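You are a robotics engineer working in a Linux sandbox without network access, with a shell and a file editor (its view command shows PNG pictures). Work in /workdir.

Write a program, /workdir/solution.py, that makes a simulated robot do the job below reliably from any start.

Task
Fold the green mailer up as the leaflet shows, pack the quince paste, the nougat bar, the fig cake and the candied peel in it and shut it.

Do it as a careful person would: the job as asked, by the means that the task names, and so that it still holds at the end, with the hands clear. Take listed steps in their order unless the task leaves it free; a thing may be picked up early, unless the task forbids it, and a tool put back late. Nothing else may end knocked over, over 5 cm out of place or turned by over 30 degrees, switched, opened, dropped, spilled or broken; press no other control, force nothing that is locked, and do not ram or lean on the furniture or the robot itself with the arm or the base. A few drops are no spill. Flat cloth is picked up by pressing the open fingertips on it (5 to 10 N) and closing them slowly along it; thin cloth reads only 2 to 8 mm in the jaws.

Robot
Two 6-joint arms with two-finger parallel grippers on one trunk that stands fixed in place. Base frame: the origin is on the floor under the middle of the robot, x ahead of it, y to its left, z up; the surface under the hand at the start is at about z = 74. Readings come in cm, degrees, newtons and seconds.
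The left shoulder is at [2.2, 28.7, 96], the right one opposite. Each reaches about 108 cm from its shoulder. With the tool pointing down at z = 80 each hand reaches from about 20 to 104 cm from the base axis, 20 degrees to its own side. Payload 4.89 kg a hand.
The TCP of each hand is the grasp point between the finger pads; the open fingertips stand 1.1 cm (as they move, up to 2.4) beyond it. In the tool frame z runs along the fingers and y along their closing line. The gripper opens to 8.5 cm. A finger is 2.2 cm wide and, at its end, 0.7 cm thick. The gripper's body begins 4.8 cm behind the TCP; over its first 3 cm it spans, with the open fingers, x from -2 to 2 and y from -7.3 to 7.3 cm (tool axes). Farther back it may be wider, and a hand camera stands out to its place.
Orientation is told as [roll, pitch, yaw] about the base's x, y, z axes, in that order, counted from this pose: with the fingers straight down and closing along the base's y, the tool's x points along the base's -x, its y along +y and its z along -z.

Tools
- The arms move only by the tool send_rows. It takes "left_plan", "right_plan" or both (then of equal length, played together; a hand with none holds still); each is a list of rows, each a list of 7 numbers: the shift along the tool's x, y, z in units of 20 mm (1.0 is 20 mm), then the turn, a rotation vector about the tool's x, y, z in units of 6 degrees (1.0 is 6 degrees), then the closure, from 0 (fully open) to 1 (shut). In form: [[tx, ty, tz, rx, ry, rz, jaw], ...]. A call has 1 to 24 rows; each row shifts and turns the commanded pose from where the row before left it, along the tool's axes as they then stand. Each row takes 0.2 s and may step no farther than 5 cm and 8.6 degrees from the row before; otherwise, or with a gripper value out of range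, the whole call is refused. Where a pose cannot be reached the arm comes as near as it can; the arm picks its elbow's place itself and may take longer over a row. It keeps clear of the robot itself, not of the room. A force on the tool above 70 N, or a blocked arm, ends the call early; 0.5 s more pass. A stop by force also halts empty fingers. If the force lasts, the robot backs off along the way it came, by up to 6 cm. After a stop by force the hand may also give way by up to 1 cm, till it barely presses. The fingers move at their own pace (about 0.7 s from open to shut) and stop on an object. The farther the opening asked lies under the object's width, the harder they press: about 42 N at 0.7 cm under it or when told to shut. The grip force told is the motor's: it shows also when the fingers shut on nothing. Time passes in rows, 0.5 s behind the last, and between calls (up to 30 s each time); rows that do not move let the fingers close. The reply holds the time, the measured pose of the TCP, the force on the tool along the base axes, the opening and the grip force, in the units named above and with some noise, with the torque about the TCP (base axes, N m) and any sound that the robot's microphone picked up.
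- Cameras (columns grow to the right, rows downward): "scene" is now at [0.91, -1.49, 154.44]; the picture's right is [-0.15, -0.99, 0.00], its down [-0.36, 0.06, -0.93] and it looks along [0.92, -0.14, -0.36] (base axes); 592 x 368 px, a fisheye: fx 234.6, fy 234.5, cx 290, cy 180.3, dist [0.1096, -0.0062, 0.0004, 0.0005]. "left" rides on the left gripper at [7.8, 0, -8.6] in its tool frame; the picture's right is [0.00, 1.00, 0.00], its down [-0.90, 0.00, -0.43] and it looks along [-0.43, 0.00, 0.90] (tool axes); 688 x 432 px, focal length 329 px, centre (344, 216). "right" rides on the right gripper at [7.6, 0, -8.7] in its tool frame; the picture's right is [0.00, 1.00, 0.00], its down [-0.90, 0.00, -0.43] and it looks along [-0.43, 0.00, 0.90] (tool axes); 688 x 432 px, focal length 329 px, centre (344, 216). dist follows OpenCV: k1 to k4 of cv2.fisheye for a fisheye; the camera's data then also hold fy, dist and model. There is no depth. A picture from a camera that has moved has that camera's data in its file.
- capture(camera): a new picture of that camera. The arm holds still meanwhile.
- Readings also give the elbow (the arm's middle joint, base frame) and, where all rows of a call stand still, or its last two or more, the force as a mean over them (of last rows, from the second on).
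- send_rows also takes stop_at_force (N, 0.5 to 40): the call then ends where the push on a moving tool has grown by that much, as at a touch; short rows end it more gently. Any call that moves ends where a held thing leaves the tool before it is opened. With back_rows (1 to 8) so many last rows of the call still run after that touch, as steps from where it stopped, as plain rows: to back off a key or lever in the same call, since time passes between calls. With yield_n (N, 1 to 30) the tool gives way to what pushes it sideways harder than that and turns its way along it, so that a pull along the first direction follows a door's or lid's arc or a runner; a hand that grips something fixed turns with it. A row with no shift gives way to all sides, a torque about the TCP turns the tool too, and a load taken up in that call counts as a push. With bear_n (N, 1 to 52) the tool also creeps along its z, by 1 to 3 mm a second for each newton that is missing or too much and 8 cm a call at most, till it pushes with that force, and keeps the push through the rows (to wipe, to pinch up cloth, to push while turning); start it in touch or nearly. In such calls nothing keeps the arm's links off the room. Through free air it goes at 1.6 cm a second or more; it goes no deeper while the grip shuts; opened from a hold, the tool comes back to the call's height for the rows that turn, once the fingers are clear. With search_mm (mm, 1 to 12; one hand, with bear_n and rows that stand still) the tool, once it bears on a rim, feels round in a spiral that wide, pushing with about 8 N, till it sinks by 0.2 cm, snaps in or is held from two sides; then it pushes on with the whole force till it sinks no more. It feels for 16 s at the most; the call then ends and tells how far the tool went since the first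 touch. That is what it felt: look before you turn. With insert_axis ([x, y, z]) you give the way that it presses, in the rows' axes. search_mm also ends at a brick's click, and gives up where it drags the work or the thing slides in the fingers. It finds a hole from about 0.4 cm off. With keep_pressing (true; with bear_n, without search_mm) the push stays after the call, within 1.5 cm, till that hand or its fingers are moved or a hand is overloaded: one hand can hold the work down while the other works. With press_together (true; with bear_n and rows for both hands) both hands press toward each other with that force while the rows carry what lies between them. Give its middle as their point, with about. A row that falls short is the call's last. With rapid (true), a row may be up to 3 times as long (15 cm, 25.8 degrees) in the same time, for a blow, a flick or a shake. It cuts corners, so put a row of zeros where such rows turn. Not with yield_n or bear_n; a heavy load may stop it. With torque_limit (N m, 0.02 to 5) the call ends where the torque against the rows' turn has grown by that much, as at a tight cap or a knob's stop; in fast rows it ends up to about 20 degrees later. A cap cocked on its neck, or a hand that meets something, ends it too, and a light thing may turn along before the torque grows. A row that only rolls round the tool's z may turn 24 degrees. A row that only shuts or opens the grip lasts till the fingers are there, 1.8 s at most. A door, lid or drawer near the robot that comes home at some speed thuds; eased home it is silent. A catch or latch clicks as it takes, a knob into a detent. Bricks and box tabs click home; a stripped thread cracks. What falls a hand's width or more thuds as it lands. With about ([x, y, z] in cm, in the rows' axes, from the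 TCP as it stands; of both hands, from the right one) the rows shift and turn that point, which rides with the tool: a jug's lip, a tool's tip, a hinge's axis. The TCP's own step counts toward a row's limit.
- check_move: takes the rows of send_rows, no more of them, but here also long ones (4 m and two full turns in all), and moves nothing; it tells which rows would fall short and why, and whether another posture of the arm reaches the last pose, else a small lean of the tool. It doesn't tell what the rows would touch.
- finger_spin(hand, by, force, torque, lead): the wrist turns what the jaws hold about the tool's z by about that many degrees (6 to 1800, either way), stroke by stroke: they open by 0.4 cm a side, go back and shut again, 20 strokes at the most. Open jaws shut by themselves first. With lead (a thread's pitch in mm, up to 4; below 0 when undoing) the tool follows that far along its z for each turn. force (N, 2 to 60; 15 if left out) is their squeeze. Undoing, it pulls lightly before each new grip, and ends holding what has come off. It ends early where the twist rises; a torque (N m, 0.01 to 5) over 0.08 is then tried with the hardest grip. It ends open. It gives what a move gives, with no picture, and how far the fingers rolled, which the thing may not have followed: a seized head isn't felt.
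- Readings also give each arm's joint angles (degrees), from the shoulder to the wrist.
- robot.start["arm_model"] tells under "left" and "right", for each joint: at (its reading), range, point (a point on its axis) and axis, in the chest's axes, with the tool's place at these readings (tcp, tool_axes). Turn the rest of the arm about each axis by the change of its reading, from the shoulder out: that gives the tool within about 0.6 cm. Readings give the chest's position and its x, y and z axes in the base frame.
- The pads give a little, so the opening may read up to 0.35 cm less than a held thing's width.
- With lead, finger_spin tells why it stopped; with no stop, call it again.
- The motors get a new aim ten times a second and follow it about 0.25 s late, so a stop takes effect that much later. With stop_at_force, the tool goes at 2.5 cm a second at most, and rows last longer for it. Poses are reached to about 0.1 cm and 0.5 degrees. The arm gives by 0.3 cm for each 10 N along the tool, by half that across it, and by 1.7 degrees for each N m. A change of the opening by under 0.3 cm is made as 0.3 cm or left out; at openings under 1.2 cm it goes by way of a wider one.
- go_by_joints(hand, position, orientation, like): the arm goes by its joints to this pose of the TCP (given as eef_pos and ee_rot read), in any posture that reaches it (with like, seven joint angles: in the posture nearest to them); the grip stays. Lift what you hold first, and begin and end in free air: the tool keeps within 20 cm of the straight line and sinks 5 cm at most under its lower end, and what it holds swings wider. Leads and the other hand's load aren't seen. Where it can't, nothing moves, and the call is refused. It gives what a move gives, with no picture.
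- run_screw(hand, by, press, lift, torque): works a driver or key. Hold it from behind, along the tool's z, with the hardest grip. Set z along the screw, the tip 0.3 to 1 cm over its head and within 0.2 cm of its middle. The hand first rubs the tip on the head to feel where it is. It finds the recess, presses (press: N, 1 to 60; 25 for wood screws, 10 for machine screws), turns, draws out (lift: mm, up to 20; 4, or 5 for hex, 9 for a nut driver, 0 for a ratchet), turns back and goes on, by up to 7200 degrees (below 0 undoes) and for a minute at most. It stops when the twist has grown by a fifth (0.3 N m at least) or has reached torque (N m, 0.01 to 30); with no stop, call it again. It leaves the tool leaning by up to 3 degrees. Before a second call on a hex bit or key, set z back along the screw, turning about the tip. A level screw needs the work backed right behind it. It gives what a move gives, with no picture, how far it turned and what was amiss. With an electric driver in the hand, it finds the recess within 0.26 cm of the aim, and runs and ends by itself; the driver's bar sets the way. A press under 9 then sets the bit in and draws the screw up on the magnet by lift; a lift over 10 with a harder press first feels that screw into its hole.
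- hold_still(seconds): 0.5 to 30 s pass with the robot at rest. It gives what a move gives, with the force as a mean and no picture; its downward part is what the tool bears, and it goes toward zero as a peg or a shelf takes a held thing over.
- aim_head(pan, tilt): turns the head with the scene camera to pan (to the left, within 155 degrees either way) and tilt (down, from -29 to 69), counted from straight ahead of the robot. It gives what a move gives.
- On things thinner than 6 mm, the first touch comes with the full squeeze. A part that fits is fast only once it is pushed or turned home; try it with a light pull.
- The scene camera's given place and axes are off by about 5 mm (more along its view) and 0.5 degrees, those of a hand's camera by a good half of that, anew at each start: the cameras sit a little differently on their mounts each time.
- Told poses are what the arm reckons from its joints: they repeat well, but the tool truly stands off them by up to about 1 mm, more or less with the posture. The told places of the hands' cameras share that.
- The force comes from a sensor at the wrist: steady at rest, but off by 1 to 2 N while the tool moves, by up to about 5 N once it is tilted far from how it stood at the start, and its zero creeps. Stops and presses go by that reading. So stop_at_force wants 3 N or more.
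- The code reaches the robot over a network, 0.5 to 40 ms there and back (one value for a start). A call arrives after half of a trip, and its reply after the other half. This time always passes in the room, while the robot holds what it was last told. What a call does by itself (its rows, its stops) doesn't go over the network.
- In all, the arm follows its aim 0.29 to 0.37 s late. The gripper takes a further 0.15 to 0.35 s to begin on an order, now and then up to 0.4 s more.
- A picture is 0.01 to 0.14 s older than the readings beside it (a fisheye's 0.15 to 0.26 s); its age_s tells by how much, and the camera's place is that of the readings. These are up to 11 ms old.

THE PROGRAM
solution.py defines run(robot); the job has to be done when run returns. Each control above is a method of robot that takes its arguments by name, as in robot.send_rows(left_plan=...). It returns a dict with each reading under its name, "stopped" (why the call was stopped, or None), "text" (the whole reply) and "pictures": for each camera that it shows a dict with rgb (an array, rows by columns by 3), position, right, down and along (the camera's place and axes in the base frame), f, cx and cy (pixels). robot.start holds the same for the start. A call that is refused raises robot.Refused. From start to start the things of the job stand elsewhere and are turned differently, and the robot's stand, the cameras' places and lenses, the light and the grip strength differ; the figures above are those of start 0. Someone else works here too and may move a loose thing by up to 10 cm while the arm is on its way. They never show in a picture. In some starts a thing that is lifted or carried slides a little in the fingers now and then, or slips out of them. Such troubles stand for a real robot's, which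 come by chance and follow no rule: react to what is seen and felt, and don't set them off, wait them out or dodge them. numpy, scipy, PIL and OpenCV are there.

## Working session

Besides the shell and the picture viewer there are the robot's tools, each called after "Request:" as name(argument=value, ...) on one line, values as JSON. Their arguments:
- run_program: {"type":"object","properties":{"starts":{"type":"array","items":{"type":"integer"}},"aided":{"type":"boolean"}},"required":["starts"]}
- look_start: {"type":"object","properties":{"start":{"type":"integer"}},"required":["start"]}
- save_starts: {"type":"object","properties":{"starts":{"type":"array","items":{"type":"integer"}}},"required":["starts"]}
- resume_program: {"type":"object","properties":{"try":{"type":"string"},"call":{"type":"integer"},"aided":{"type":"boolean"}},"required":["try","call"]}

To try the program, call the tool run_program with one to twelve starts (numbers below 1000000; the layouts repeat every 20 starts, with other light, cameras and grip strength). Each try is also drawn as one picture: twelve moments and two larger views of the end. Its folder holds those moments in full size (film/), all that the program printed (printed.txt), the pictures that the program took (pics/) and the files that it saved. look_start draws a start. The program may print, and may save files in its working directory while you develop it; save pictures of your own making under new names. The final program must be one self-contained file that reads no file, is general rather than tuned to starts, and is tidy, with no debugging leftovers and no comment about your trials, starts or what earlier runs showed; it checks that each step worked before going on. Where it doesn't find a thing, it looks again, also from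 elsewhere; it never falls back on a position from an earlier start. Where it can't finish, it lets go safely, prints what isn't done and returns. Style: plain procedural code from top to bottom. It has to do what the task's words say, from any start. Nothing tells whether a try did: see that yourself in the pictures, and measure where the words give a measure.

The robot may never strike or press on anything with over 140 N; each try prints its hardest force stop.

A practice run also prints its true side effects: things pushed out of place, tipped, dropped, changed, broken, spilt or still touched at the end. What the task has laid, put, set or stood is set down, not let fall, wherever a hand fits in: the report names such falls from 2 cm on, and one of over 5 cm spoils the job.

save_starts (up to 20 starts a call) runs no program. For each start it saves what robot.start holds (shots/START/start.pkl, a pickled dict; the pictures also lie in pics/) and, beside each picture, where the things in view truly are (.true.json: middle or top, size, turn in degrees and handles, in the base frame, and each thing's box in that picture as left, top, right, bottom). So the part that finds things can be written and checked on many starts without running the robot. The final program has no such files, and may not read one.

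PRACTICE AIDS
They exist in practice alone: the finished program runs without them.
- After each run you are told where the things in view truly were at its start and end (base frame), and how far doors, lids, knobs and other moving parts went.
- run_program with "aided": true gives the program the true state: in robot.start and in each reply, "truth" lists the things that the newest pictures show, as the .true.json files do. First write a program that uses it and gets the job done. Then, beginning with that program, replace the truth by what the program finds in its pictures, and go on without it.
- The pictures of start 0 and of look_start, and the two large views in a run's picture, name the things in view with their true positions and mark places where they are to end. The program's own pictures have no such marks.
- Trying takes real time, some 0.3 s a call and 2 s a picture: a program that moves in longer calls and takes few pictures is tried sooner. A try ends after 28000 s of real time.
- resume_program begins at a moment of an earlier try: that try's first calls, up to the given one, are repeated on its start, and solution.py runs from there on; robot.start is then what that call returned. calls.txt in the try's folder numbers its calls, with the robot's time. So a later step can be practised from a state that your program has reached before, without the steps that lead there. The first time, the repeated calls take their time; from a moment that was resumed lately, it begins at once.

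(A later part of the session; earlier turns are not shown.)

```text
truly, at the start (base frame, cm): green mailer middle [74.6, -6.3, 74.1], turned 96.0 degrees; quince paste middle [88.6, 13.7, 74.9], turned -25.0 degrees; green mailer inside top [74.2, -6.3, 74.3], turned 96.0 degrees; nougat bar middle [75.3, 23.7, 74.8], turned -43.0 degrees; fig cake middle [66.4, -48.5, 74.9], turned -54.0 degrees; candied peel middle [88.5, -32.6, 74.8], turned 165.0 degrees; green mailer left lid wing middle [58.9, -18.9, 74.1], turned to 0.0 degrees (shut 90.0, open 0.0); green mailer left back ear middle [67.6, -19.1, 74.1], turned to 0.0 degrees (shut 90.0, open 0.0); green mailer right inner wall middle [72.6, 12.8, 74.1], turned to 0.0 degrees (shut 90.0, open 0.0); green mailer tuck flap middle [49.8, -9.0, 74.1], turned to -0.0 degrees (shut 90.0, open 0.0); green mailer lid middle [57.8, -8.1, 74.1], turned to -0.0 degrees (shut 90.0, open 0.0); green mailer right wall top middle [72.9, 9.6, 74.1], turned to 0.0 degrees (shut 90.0, open 0.0); green mailer right back ear middle [65.0, 4.7, 74.1], turned to 0.0 degrees (shut 90.0, open 0.0); green mailer right outer wall middle [73.3, 6.4, 74.1], turned to -0.0 degrees (shut 90.0, open 0.0); green mailer left inner wall middle [76.7, -25.3, 74.1], turned to 0.0 degrees (shut 90.0, open 0.0); green mailer left wall top middle [76.4, -22.2, 74.1], turned to 0.0 degrees (shut 90.0, open 0.0)
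truly, at the end (base frame, cm): green mailer right wall top middle [58.6, -9.5, 80.0], turned to 88.7 degrees (shut 90.0, open 0.0); green mailer left wall top middle [58.5, 9.6, 79.9], turned to 91.5 degrees (shut 90.0, open 0.0); green mailer left lid wing middle [58.5, 8.6, 77.6], turned to 93.4 degrees (shut 90.0, open 0.0); green mailer right lid wing middle [58.6, -8.5, 77.6], turned to 93.7 degrees (shut 90.0, open 0.0); green mailer left outer wall middle [58.5, 9.9, 77.1], turned to 89.5 degrees (shut 90.0, open 0.0); green mailer right outer wall middle [58.6, -9.8, 77.1], turned to 89.5 degrees (shut 90.0, open 0.0); green mailer right inner wall middle [58.6, -9.1, 77.1], turned to 90.5 degrees (shut 90.0, open 0.0); green mailer left inner wall middle [58.5, 9.2, 77.1], turned to 87.8 degrees (shut 90.0, open 0.0); green mailer lid middle [58.6, 0.0, 79.8], turned to 90.6 degrees (shut 90.0, open 0.0); green mailer tuck flap middle [53.2, 0.0, 77.0], turned to 89.0 degrees (shut 90.0, open 0.0); green mailer front wall middle [52.9, 0.0, 77.0], turned to 89.1 degrees (shut 90.0, open 0.0); green mailer back wall middle [64.1, 0.1, 77.1], turned to 91.3 degrees (shut 90.0, open 0.0)
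truly, parts that move: green mailer left lid wing turns from 90 (shut) to 0 (open) degrees: 0 at the start, 0 to 158.4 on the way, 93.4 at the end; green mailer left back ear turns from 90 (shut) to 0 (open) degrees: 0 at the start, -48.4 to 146.9 on the way, 89.5 at the end; green mailer right inner wall turns from 90 (shut) to 0 (open) degrees: 0 at the start, 0 to 109.5 on the way, 90.5 at the end; green mailer tuck flap turns from 90 (shut) to 0 (open) degrees: -0 at the start, -2.6 to 122.2 on the way, 89 at the end; green mailer lid turns from 90 (shut) to 0 (open) degrees: -0 at the start, -38.2 to 90.6 on the way, 90.6 at the end; green mailer right wall top turns from 90 (shut) to 0 (open) degrees: 0 at the start, 0 to 99.6 on the way, 88.7 at the end; green mailer right back ear turns from 90 (shut) to 0 (open) degrees: 0 at the start, -48.4 to 141.5 on the way, 89.5 at the end; green mailer right outer wall turns from 90 (shut) to 0 (open) degrees: -0 at the start, -0 to 90.4 on the way, 89.5 at the end
The mailer is folded, packed and shut.

start 800: the program ran to its end; ended at 811 s after 371 calls; force stops 0; side effects: none; picture: runs/099_start800/film.png
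truly, at the start (base frame, cm): green mailer middle [77.8, -14.6, 74.1], turned -36.0 degrees; quince paste middle [95.0, 26.1, 74.9], turned 106.0 degrees; green mailer inside top [78.0, -14.2, 74.3], turned -36.0 degrees; nougat bar middle [67.8, 10.9, 74.8], turned -150.0 degrees; fig cake middle [65.7, -35.8, 74.9], turned 165.0 degrees; candied peel middle [99.5, -34.8, 74.8], turned 132.0 degrees; green mailer left inner wall middle [62.4, -3.2, 74.1], turned to 0.0 degrees (shut 90.0, open 0.0); green mailer front wall middle [72.8, -21.4, 74.1], turned to 0.0 degrees (shut 90.0, open 0.0); green mailer left wall top middle [64.9, -5.1, 74.1], turned to 0.0 degrees (shut 90.0, open 0.0); green mailer left front ear middle [63.2, -14.2, 74.1], turned to -0.0 degrees (shut 90.0, open 0.0); green mailer right front ear middle [82.5, -28.4, 74.1], turned to -0.0 degrees (shut 90.0, open 0.0); green mailer left back ear middle [73.1, -0.7, 74.1], turned to 0.0 degrees (shut 90.0, open 0.0); green mailer left lid wing middle [79.2, 5.6, 74.1], turned to 0.0 degrees (shut 90.0, open 0.0); green mailer left outer wall middle [67.5, -7.0, 74.1], turned to -0.0 degrees (shut 90.0, open 0.0)
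truly, at the end (base frame, cm): green mailer right wall top middle [64.7, -9.4, 79.9], turned to 90.5 degrees (shut 90.0, open 0.0); green mailer left wall top middle [63.3, 9.6, 79.9], turned to 90.6 degrees (shut 90.0, open 0.0); green mailer right lid wing middle [64.7, -8.4, 77.6], turned to 92.5 degrees (shut 90.0, open 0.0); green mailer left lid wing middle [63.4, 8.7, 77.6], turned to 91.8 degrees (shut 90.0, open 0.0); green mailer right outer wall middle [64.7, -9.7, 77.1], turned to 89.5 degrees (shut 90.0, open 0.0); green mailer left outer wall middle [63.3, 10.0, 77.1], turned to 89.5 degrees (shut 90.0, open 0.0); green mailer right inner wall middle [64.7, -9.0, 77.1], turned to 88.8 degrees (shut 90.0, open 0.0); green mailer left inner wall middle [63.3, 9.2, 77.1], turned to 88.7 degrees (shut 90.0, open 0.0); green mailer lid middle [64.0, 0.1, 79.7], turned to 91.1 degrees (shut 90.0, open 0.0); green mailer front wall middle [58.3, -0.3, 77.0], turned to 89.2 degrees (shut 90.0, open 0.0); green mailer tuck flap middle [58.6, -0.3, 77.0], turned to 88.5 degrees (shut 90.0, open 0.0); green mailer back wall middle [69.6, 0.5, 77.1], turned to 91.2 degrees (shut 90.0, open 0.0)
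truly, parts that move: green mailer left inner wall turns from 90 (shut) to 0 (open) degrees: 0 at the start, 0 to 109.7 on the way, 88.7 at the end; green mailer front wall turns from 90 (shut) to 0 (open) degrees: 0 at the start, 0 to 143.2 on the way, 89.2 at the end; green mailer left wall top turns from 90 (shut) to 0 (open) degrees: 0 at the start, -0.7 to 95.8 on the way, 90.6 at the end; green mailer left front ear turns from 90 (shut) to 0 (open) degrees: -0 at the start, -19 to 150.1 on the way, 89.5 at the end; green mailer right front ear turns from 90 (shut) to 0 (open) degrees: -0 at the start, -19 to 145.3 on the way, 89.5 at the end; green mailer left back ear turns from 90 (shut) to 0 (open) degrees: 0 at the start, -48.7 to 144.9 on the way, 89.5 at the end; green mailer left lid wing turns from 90 (shut) to 0 (open) degrees: 0 at the start, 0 to 155.3 on the way, 91.8 at the end; green mailer left outer wall turns from 90 (shut) to 0 (open) degrees: -0 at the start, -0 to 90.4 on the way, 89.5 at the end
The mailer is folded, packed and shut.

start 809: the program ran to its end; ended at 847 s after 371 calls; force stops 0; side effects: none; picture: runs/099_start809/film.png
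truly, at the start (base frame, cm): green mailer middle [71.4, 10.8, 74.1], turned -35.0 degrees; quince paste middle [69.4, 40.1, 74.9], turned -168.0 degrees; green mailer inside top [71.6, 11.1, 74.3], turned -35.0 degrees; nougat bar middle [78.6, 47.9, 74.8], turned 165.0 degrees; fig cake middle [60.2, -17.9, 74.9], turned -171.0 degrees; candied peel middle [88.0, -13.4, 74.8], turned 122.0 degrees; green mailer left lid wing middle [72.1, 31.0, 74.1], turned to 0.0 degrees (shut 90.0, open 0.0); green mailer front wall middle [66.6, 3.8, 74.1], turned to 0.0 degrees (shut 90.0, open 0.0); green mailer right front ear middle [76.5, -2.9, 74.1], turned to -0.0 degrees (shut 90.0, open 0.0); green mailer left back ear middle [66.3, 24.5, 74.1], turned to 0.0 degrees (shut 90.0, open 0.0); green mailer left front ear middle [56.8, 10.7, 74.1], turned to -0.0 degrees (shut 90.0, open 0.0); green mailer tuck flap middle [85.6, 31.4, 74.1], turned to -0.0 degrees (shut 90.0, open 0.0); green mailer left inner wall middle [55.6, 21.7, 74.1], turned to 0.0 degrees (shut 90.0, open 0.0); green mailer lid middle [81.0, 24.8, 74.1], turned to -0.0 degrees (shut 90.0, open 0.0); green mailer left wall top middle [58.2, 19.9, 74.1], turned to 0.0 degrees (shut 90.0, open 0.0); green mailer left outer wall middle [60.9, 18.0, 74.1], turned to -0.0 degrees (shut 90.0, open 0.0)
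truly, at the end (base frame, cm): green mailer right wall top middle [64.8, -9.0, 79.9], turned to 92.3 degrees (shut 90.0, open 0.0); green mailer left wall top middle [63.5, 10.0, 80.0], turned to 87.4 degrees (shut 90.0, open 0.0); green mailer right lid wing middle [64.8, -8.1, 77.6], turned to 92.7 degrees (shut 90.0, open 0.0); green mailer left lid wing middle [63.6, 9.1, 77.6], turned to 93.2 degrees (shut 90.0, open 0.0); green mailer right outer wall middle [64.8, -9.3, 77.1], turned to 89.5 degrees (shut 90.0, open 0.0); green mailer left outer wall middle [63.5, 10.3, 77.1], turned to 89.5 degrees (shut 90.0, open 0.0); green mailer left inner wall middle [63.5, 9.6, 77.1], turned to 91.9 degrees (shut 90.0, open 0.0); green mailer right inner wall middle [64.8, -8.6, 77.1], turned to 87.0 degrees (shut 90.0, open 0.0); green mailer lid middle [64.2, 0.5, 79.7], turned to 91.2 degrees (shut 90.0, open 0.0); green mailer front wall middle [58.5, 0.1, 77.0], turned to 89.2 degrees (shut 90.0, open 0.0); green mailer tuck flap middle [58.8, 0.2, 76.9], turned to 88.4 degrees (shut 90.0, open 0.0); green mailer back wall middle [69.7, 0.9, 77.1], turned to 91.2 degrees (shut 90.0, open 0.0)
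truly, parts that move: green mailer left lid wing turns from 90 (shut) to 0 (open) degrees: 0 at the start, 0 to 158 on the way, 93.2 at the end; green mailer front wall turns from 90 (shut) to 0 (open) degrees: 0 at the start, -0.2 to 143.4 on the way, 89.2 at the end; green mailer right front ear turns from 90 (shut) to 0 (open) degrees: -0 at the start, -19.5 to 146.6 on the way, 89.5 at the end; green mailer left back ear turns from 90 (shut) to 0 (open) degrees: 0 at the start, -48.5 to 145.9 on the way, 89.5 at the end; green mailer left front ear turns from 90 (shut) to 0 (open) degrees: -0 at the start, -19.5 to 149.1 on the way, 89.5 at the end; green mailer tuck flap turns from 90 (shut) to 0 (open) degrees: -0 at the start, -2.3 to 121.9 on the way, 88.4 at the end; green mailer left inner wall turns from 90 (shut) to 0 (open) degrees: 0 at the start, 0 to 110.5 on the way, 91.9 at the end; green mailer lid turns from 90 (shut) to 0 (open) degrees: -0 at the start, -38.3 to 91.2 on the way, 91.2 at the end
The mailer is folded, packed and shut.

start 819: the program ran to its end; ended at 851 s after 386 calls; force stops 0; side effects: none; picture: runs/099_start819/film.png
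truly, at the start (base frame, cm): green mailer middle [67.2, 22.2, 74.1], turned 142.0 degrees; quince paste middle [89.5, 30.9, 74.9], turned -73.0 degrees; green mailer inside top [66.9, 21.9, 74.3], turned 142.0 degrees; nougat bar middle [65.6, 46.9, 74.8], turned 180.0 degrees; fig cake middle [54.4, -9.6, 74.9], turned -68.0 degrees; candied peel middle [57.5, -18.4, 74.8], turned 75.0 degrees; green mailer tuck flap middle [51.7, 2.6, 74.1], turned to -0.0 degrees (shut 90.0, open 0.0); green mailer left lid wing middle [65.1, 2.1, 74.1], turned to 0.0 degrees (shut 90.0, open 0.0); green mailer right inner wall middle [52.1, 34.0, 74.1], turned to 0.0 degrees (shut 90.0, open 0.0); green mailer right wall top middle [54.6, 32.1, 74.1], turned to 0.0 degrees (shut 90.0, open 0.0); green mailer lid middle [56.7, 8.9, 74.1], turned to -0.0 degrees (shut 90.0, open 0.0); green mailer right outer wall middle [57.1, 30.1, 74.1], turned to -0.0 degrees (shut 90.0, open 0.0); green mailer right front ear middle [62.9, 36.2, 74.1], turned to -0.0 degrees (shut 90.0, open 0.0); green mailer right back ear middle [52.5, 23.0, 74.1], turned to 0.0 degrees (shut 90.0, open 0.0); green mailer left back ear middle [71.4, 8.2, 74.1], turned to 0.0 degrees (shut 90.0, open 0.0); green mailer back wall middle [61.9, 15.5, 74.1], turned to -0.0 degrees (shut 90.0, open 0.0)
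truly, at the end (base frame, cm): green mailer right wall top middle [58.0, -9.6, 79.9], turned to 94.4 degrees (shut 90.0, open 0.0); green mailer left wall top middle [57.0, 9.4, 80.0], turned to 90.1 degrees (shut 90.0, open 0.0); green mailer right lid wing middle [58.0, -8.7, 77.6], turned to 92.8 degrees (shut 90.0, open 0.0); green mailer left lid wing middle [57.0, 8.5, 77.6], turned to 90.9 degrees (shut 90.0, open 0.0); green mailer right outer wall middle [58.0, -10.0, 77.1], turned to 89.5 degrees (shut 90.0, open 0.0); green mailer left outer wall middle [56.9, 9.7, 77.1], turned to 89.5 degrees (shut 90.0, open 0.0); green mailer right inner wall middle [58.0, -9.2, 77.0], turned to 84.9 degrees (shut 90.0, open 0.0); green mailer left inner wall middle [57.0, 9.0, 77.1], turned to 89.2 degrees (shut 90.0, open 0.0); green mailer lid middle [57.5, -0.1, 79.7], turned to 91.1 degrees (shut 90.0, open 0.0); green mailer front wall middle [51.8, -0.4, 77.0], turned to 89.2 degrees (shut 90.0, open 0.0); green mailer tuck flap middle [52.1, -0.4, 76.9], turned to 88.5 degrees (shut 90.0, open 0.0); green mailer back wall middle [63.1, 0.2, 77.1], turned to 91.2 degrees (shut 90.0, open 0.0)
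truly, parts that move: green mailer tuck flap turns from 90 (shut) to 0 (open) degrees: -0 at the start, -2.3 to 121.9 on the way, 88.5 at the end; green mailer left lid wing turns from 90 (shut) to 0 (open) degrees: 0 at the start, 0 to 154.2 on the way, 90.9 at the end; green mailer right inner wall turns from 90 (shut) to 0 (open) degrees: 0 at the start, 0 to 99.3 on the way, 84.9 at the end; green mailer right wall top turns from 90 (shut) to 0 (open) degrees: 0 at the start, 0 to 99.4 on the way, 94.4 at the end; green mailer lid turns from 90 (shut) to 0 (open) degrees: -0 at the start, -38.1 to 91.1 on the way, 91.1 at the end; green mailer right outer wall turns from 90 (shut) to 0 (open) degrees: -0 at the start, -0 to 90.4 on the way, 89.5 at the end; green mailer right front ear turns from 90 (shut) to 0 (open) degrees: -0 at the start, -17.5 to 149.4 on the way, 89.5 at the end; green mailer right back ear turns from 90 (shut) to 0 (open) degrees: 0 at the start, -55.1 to 147.2 on the way, 89.5 at the end
The mailer is folded, packed and shut.

start 803: the program ran to its end; ended at 796 s after 356 calls; force stops 0; side effects: none; picture: runs/099_start803/film.png
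truly, at the start (base frame, cm): green mailer middle [70.7, -9.6, 74.1], turned -99.0 degrees; quince paste middle [75.2, 21.0, 74.9], turned 39.0 degrees; green mailer inside top [71.1, -9.7, 74.3], turned -99.0 degrees; nougat bar middle [63.7, 29.5, 74.8], turned -138.0 degrees; fig cake middle [59.0, -34.9, 74.9], turned -1.0 degrees; candied peel middle [71.8, -39.5, 74.8], turned 150.0 degrees; green mailer right inner wall middle [67.9, -28.6, 74.1], turned to 0.0 degrees (shut 90.0, open 0.0); green mailer right wall top middle [68.3, -25.4, 74.1], turned to 0.0 degrees (shut 90.0, open 0.0); green mailer right front ear middle [60.6, -20.2, 74.1], turned to -0.0 degrees (shut 90.0, open 0.0); green mailer right outer wall middle [68.8, -22.2, 74.1], turned to -0.0 degrees (shut 90.0, open 0.0); green mailer right back ear middle [77.2, -22.7, 74.1], turned to 0.0 degrees (shut 90.0, open 0.0); green mailer left front ear middle [64.1, 3.5, 74.1], turned to -0.0 degrees (shut 90.0, open 0.0); green mailer left inner wall middle [73.5, 9.3, 74.1], turned to 0.0 degrees (shut 90.0, open 0.0); green mailer front wall middle [62.3, -8.3, 74.1], turned to 0.0 degrees (shut 90.0, open 0.0); green mailer left wall top middle [73.1, 6.2, 74.1], turned to 0.0 degrees (shut 90.0, open 0.0); green mailer right lid wing middle [85.9, -22.8, 74.1], turned to 0.0 degrees (shut 90.0, open 0.0)
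truly, at the end (base frame, cm): green mailer right wall top middle [63.0, -9.5, 80.0], turned to 89.0 degrees (shut 90.0, open 0.0); green mailer left wall top middle [63.9, 9.5, 79.9], turned to 92.1 degrees (shut 90.0, open 0.0); green mailer right lid wing middle [63.0, -8.6, 77.6], turned to 92.1 degrees (shut 90.0, open 0.0); green mailer left lid wing middle [63.9, 8.6, 77.6], turned to 93.2 degrees (shut 90.0, open 0.0); green mailer right outer wall middle [62.9, -9.8, 77.1], turned to 89.5 degrees (shut 90.0, open 0.0); green mailer left outer wall middle [63.9, 9.8, 77.1], turned to 89.5 degrees (shut 90.0, open 0.0); green mailer right inner wall middle [63.0, -9.1, 77.1], turned to 90.3 degrees (shut 90.0, open 0.0); green mailer left inner wall middle [63.9, 9.1, 77.1], turned to 87.2 degrees (shut 90.0, open 0.0); green mailer lid middle [63.4, 0.0, 79.7], turned to 91.1 degrees (shut 90.0, open 0.0); green mailer front wall middle [57.7, 0.3, 77.0], turned to 89.1 degrees (shut 90.0, open 0.0); green mailer tuck flap middle [58.0, 0.3, 76.9], turned to 88.4 degrees (shut 90.0, open 0.0); green mailer back wall middle [69.0, -0.3, 77.1], turned to 91.3 degrees (shut 90.0, open 0.0)
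truly, parts that move: green mailer right inner wall turns from 90 (shut) to 0 (open) degrees: 0 at the start, 0 to 110 on the way, 90.3 at the end; green mailer right wall top turns from 90 (shut) to 0 (open) degrees: 0 at the start, 0 to 99.6 on the way, 89 at the end; green mailer right front ear turns from 90 (shut) to 0 (open) degrees: -0 at the start, -18.5 to 145.5 on the way, 89.5 at the end; green mailer right outer wall turns from 90 (shut) to 0 (open) degrees: -0 at the start, -0 to 90.4 on the way, 89.5 at the end; green mailer right back ear turns from 90 (shut) to 0 (open) degrees: 0 at the start, -47.4 to 147.3 on the way, 89.5 at the end; green mailer left front ear turns from 90 (shut) to 0 (open) degrees: -0 at the start, -18.5 to 148.4 on the way, 89.5 at the end; green mailer left inner wall turns from 90 (shut) to 0 (open) degrees: 0 at the start, 0 to 110.5 on the way, 87.2 at the end; green mailer front wall turns from 90 (shut) to 0 (open) degrees: 0 at the start, -0.1 to 143 on the way, 89.1 at the end
The mailer is folded, packed and shut.

start 808: the program ran to its end; ended at 853 s after 380 calls; force stops 0; side effects: none; picture: runs/099_start808/film.png
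truly, at the start (base frame, cm): green mailer middle [62.8, 10.3, 74.1], turned -115.0 degrees; quince paste middle [82.5, 41.5, 74.9], turned 51.0 degrees; green mailer inside top [63.1, 10.1, 74.3], turned -115.0 degrees; nougat bar middle [88.8, 21.8, 74.8], turned 49.0 degrees; fig cake middle [59.5, -25.9, 74.9], turned -89.0 degrees; candied peel middle [78.1, -14.7, 74.8], turned 59.0 degrees; green mailer right inner wall middle [54.8, -7.1, 74.1], turned to 0.0 degrees (shut 90.0, open 0.0); green mailer right wall top middle [56.1, -4.3, 74.1], turned to 0.0 degrees (shut 90.0, open 0.0); green mailer right outer wall middle [57.5, -1.3, 74.1], turned to -0.0 degrees (shut 90.0, open 0.0); green mailer left front ear middle [60.1, 24.7, 74.1], turned to -0.0 degrees (shut 90.0, open 0.0); green mailer right back ear middle [65.5, -4.1, 74.1], turned to 0.0 degrees (shut 90.0, open 0.0); green mailer right front ear middle [50.1, 2.9, 74.1], turned to -0.0 degrees (shut 90.0, open 0.0); green mailer left inner wall middle [70.7, 27.7, 74.1], turned to 0.0 degrees (shut 90.0, open 0.0); green mailer left wall top middle [69.4, 24.8, 74.1], turned to 0.0 degrees (shut 90.0, open 0.0); green mailer left outer wall middle [68.1, 21.9, 74.1], turned to -0.0 degrees (shut 90.0, open 0.0); green mailer right lid wing middle [73.8, -6.6, 74.1], turned to 0.0 degrees (shut 90.0, open 0.0)
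truly, at the end (base frame, cm): green mailer middle [57.3, -0.2, 74.1], turned -87.0 degrees; green mailer left wall top middle [56.8, 9.4, 80.0], turned to 88.1 degrees (shut 90.0, open 0.0); green mailer right wall top middle [57.7, -9.7, 80.0], turned to 87.3 degrees (shut 90.0, open 0.0); green mailer left lid wing middle [56.9, 8.4, 77.6], turned to 92.8 degrees (shut 90.0, open 0.0); green mailer right lid wing middle [57.7, -8.8, 77.6], turned to 91.8 degrees (shut 90.0, open 0.0); green mailer left outer wall middle [56.8, 9.7, 77.1], turned to 89.5 degrees (shut 90.0, open 0.0); green mailer right outer wall middle [57.7, -10.0, 77.1], turned to 89.5 degrees (shut 90.0, open 0.0); green mailer left inner wall middle [56.8, 9.0, 77.1], turned to 91.2 degrees (shut 90.0, open 0.0); green mailer right inner wall middle [57.7, -9.3, 77.1], turned to 92.0 degrees (shut 90.0, open 0.0); green mailer lid middle [57.3, -0.2, 79.7], turned to 91.2 degrees (shut 90.0, open 0.0); green mailer front wall middle [51.6, -0.4, 77.0], turned to 89.2 degrees (shut 90.0, open 0.0); green mailer tuck flap middle [51.9, -0.4, 76.9], turned to 88.4 degrees (shut 90.0, open 0.0); green mailer back wall middle [62.8, 0.1, 77.1], turned to 91.2 degrees (shut 90.0, open 0.0)
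truly, parts that move: green mailer right inner wall turns from 90 (shut) to 0 (open) degrees: 0 at the start, 0 to 110.4 on the way, 92 at the end; green mailer right wall top turns from 90 (shut) to 0 (open) degrees: 0 at the start, 0 to 98.3 on the way, 87.3 at the end; green mailer right outer wall turns from 90 (shut) to 0 (open) degrees: -0 at the start, -0 to 90.4 on the way, 89.5 at the end; green mailer left front ear turns from 90 (shut) to 0 (open) degrees: -0 at the start, -19.7 to 149.5 on the way, 89.5 at the end; green mailer right back ear turns from 90 (shut) to 0 (open) degrees: 0 at the start, -48.6 to 146.4 on the way, 89.5 at the end; green mailer right front ear turns from 90 (shut) to 0 (open) degrees: -0 at the start, -19.7 to 147.2 on the way, 89.5 at the end; green mailer left inner wall turns from 90 (shut) to 0 (open) degrees: 0 at the start, 0 to 110.9 on the way, 91.2 at the end; green mailer left wall top turns from 90 (shut) to 0 (open) degrees: 0 at the start, -0.7 to 91.3 on the way, 88.1 at the end
The mailer is folded, packed and shut.
```

```bash
cd /workdir && cat > /tmp/mont.py <<'EOF'
import glob
from PIL import Image, ImageDraw
ds=sorted(glob.glob('runs/099_*'))
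W,H=230,190
im=Image.new('RGB',(W*6,H*4))
for i,d in enumerate(ds):
    fs=sorted(glob.glob(d+'/pics/*_right.png'))
    for j,f in enumerate((fs[-4],fs[-1])):
        p=Image.open(f).convert('RGB').crop((200,90,490,330)).resize((W,H))
        ImageDraw.Draw(p).text((4,4),d.split('_')[-1],fill=(255,0,0))
        im.paste(p,((i%6)*W,((i//6)*2+j)*H))
im.save('pics/a.png')
EOF
python3 /tmp/mont.py; cmp main.py solution.py && cmp solution.py runs/099_start808/solution.py && echo "solution.py is the tested file"; grep -nE "open\(|truth|imwrite|\.save\(|pickle" solution.py
```

```text
solution.py is the tested file
```

View /workdir/pics/a.png

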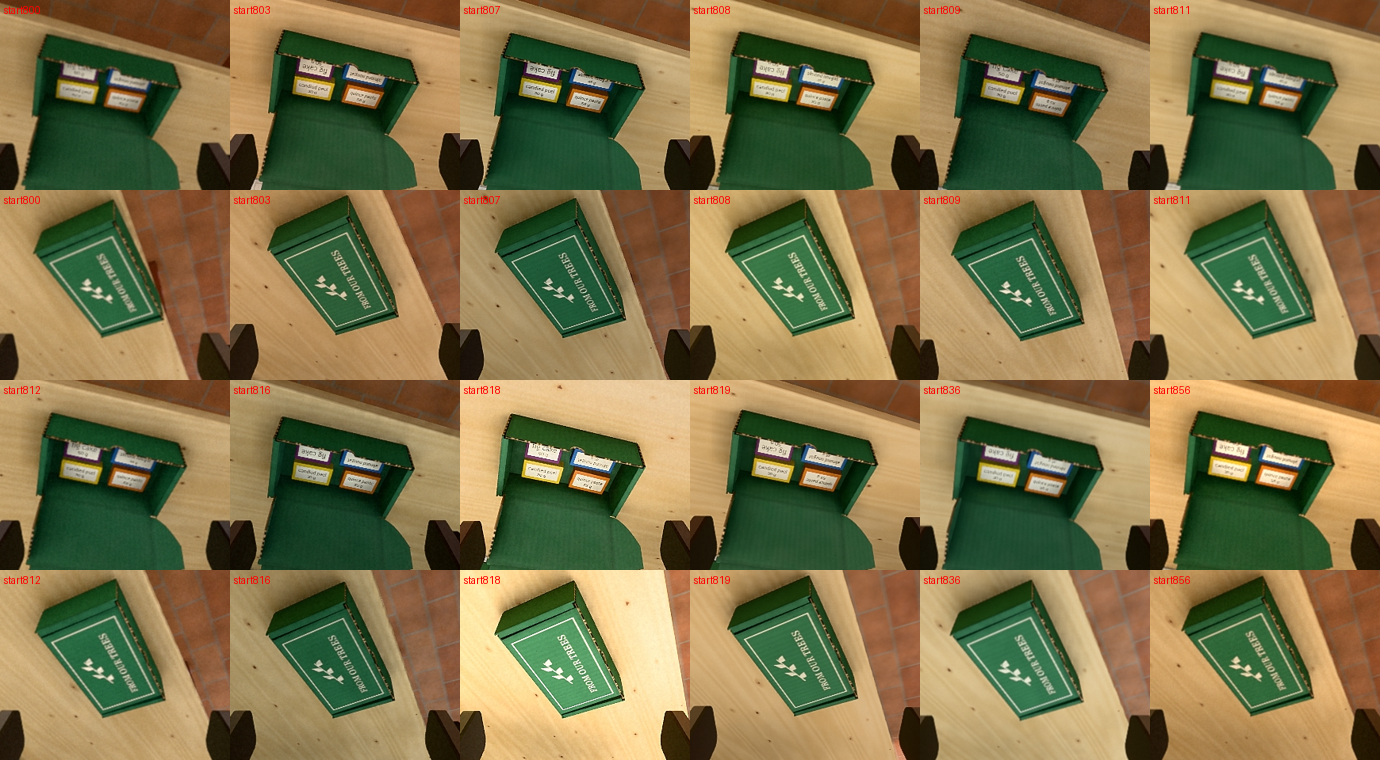

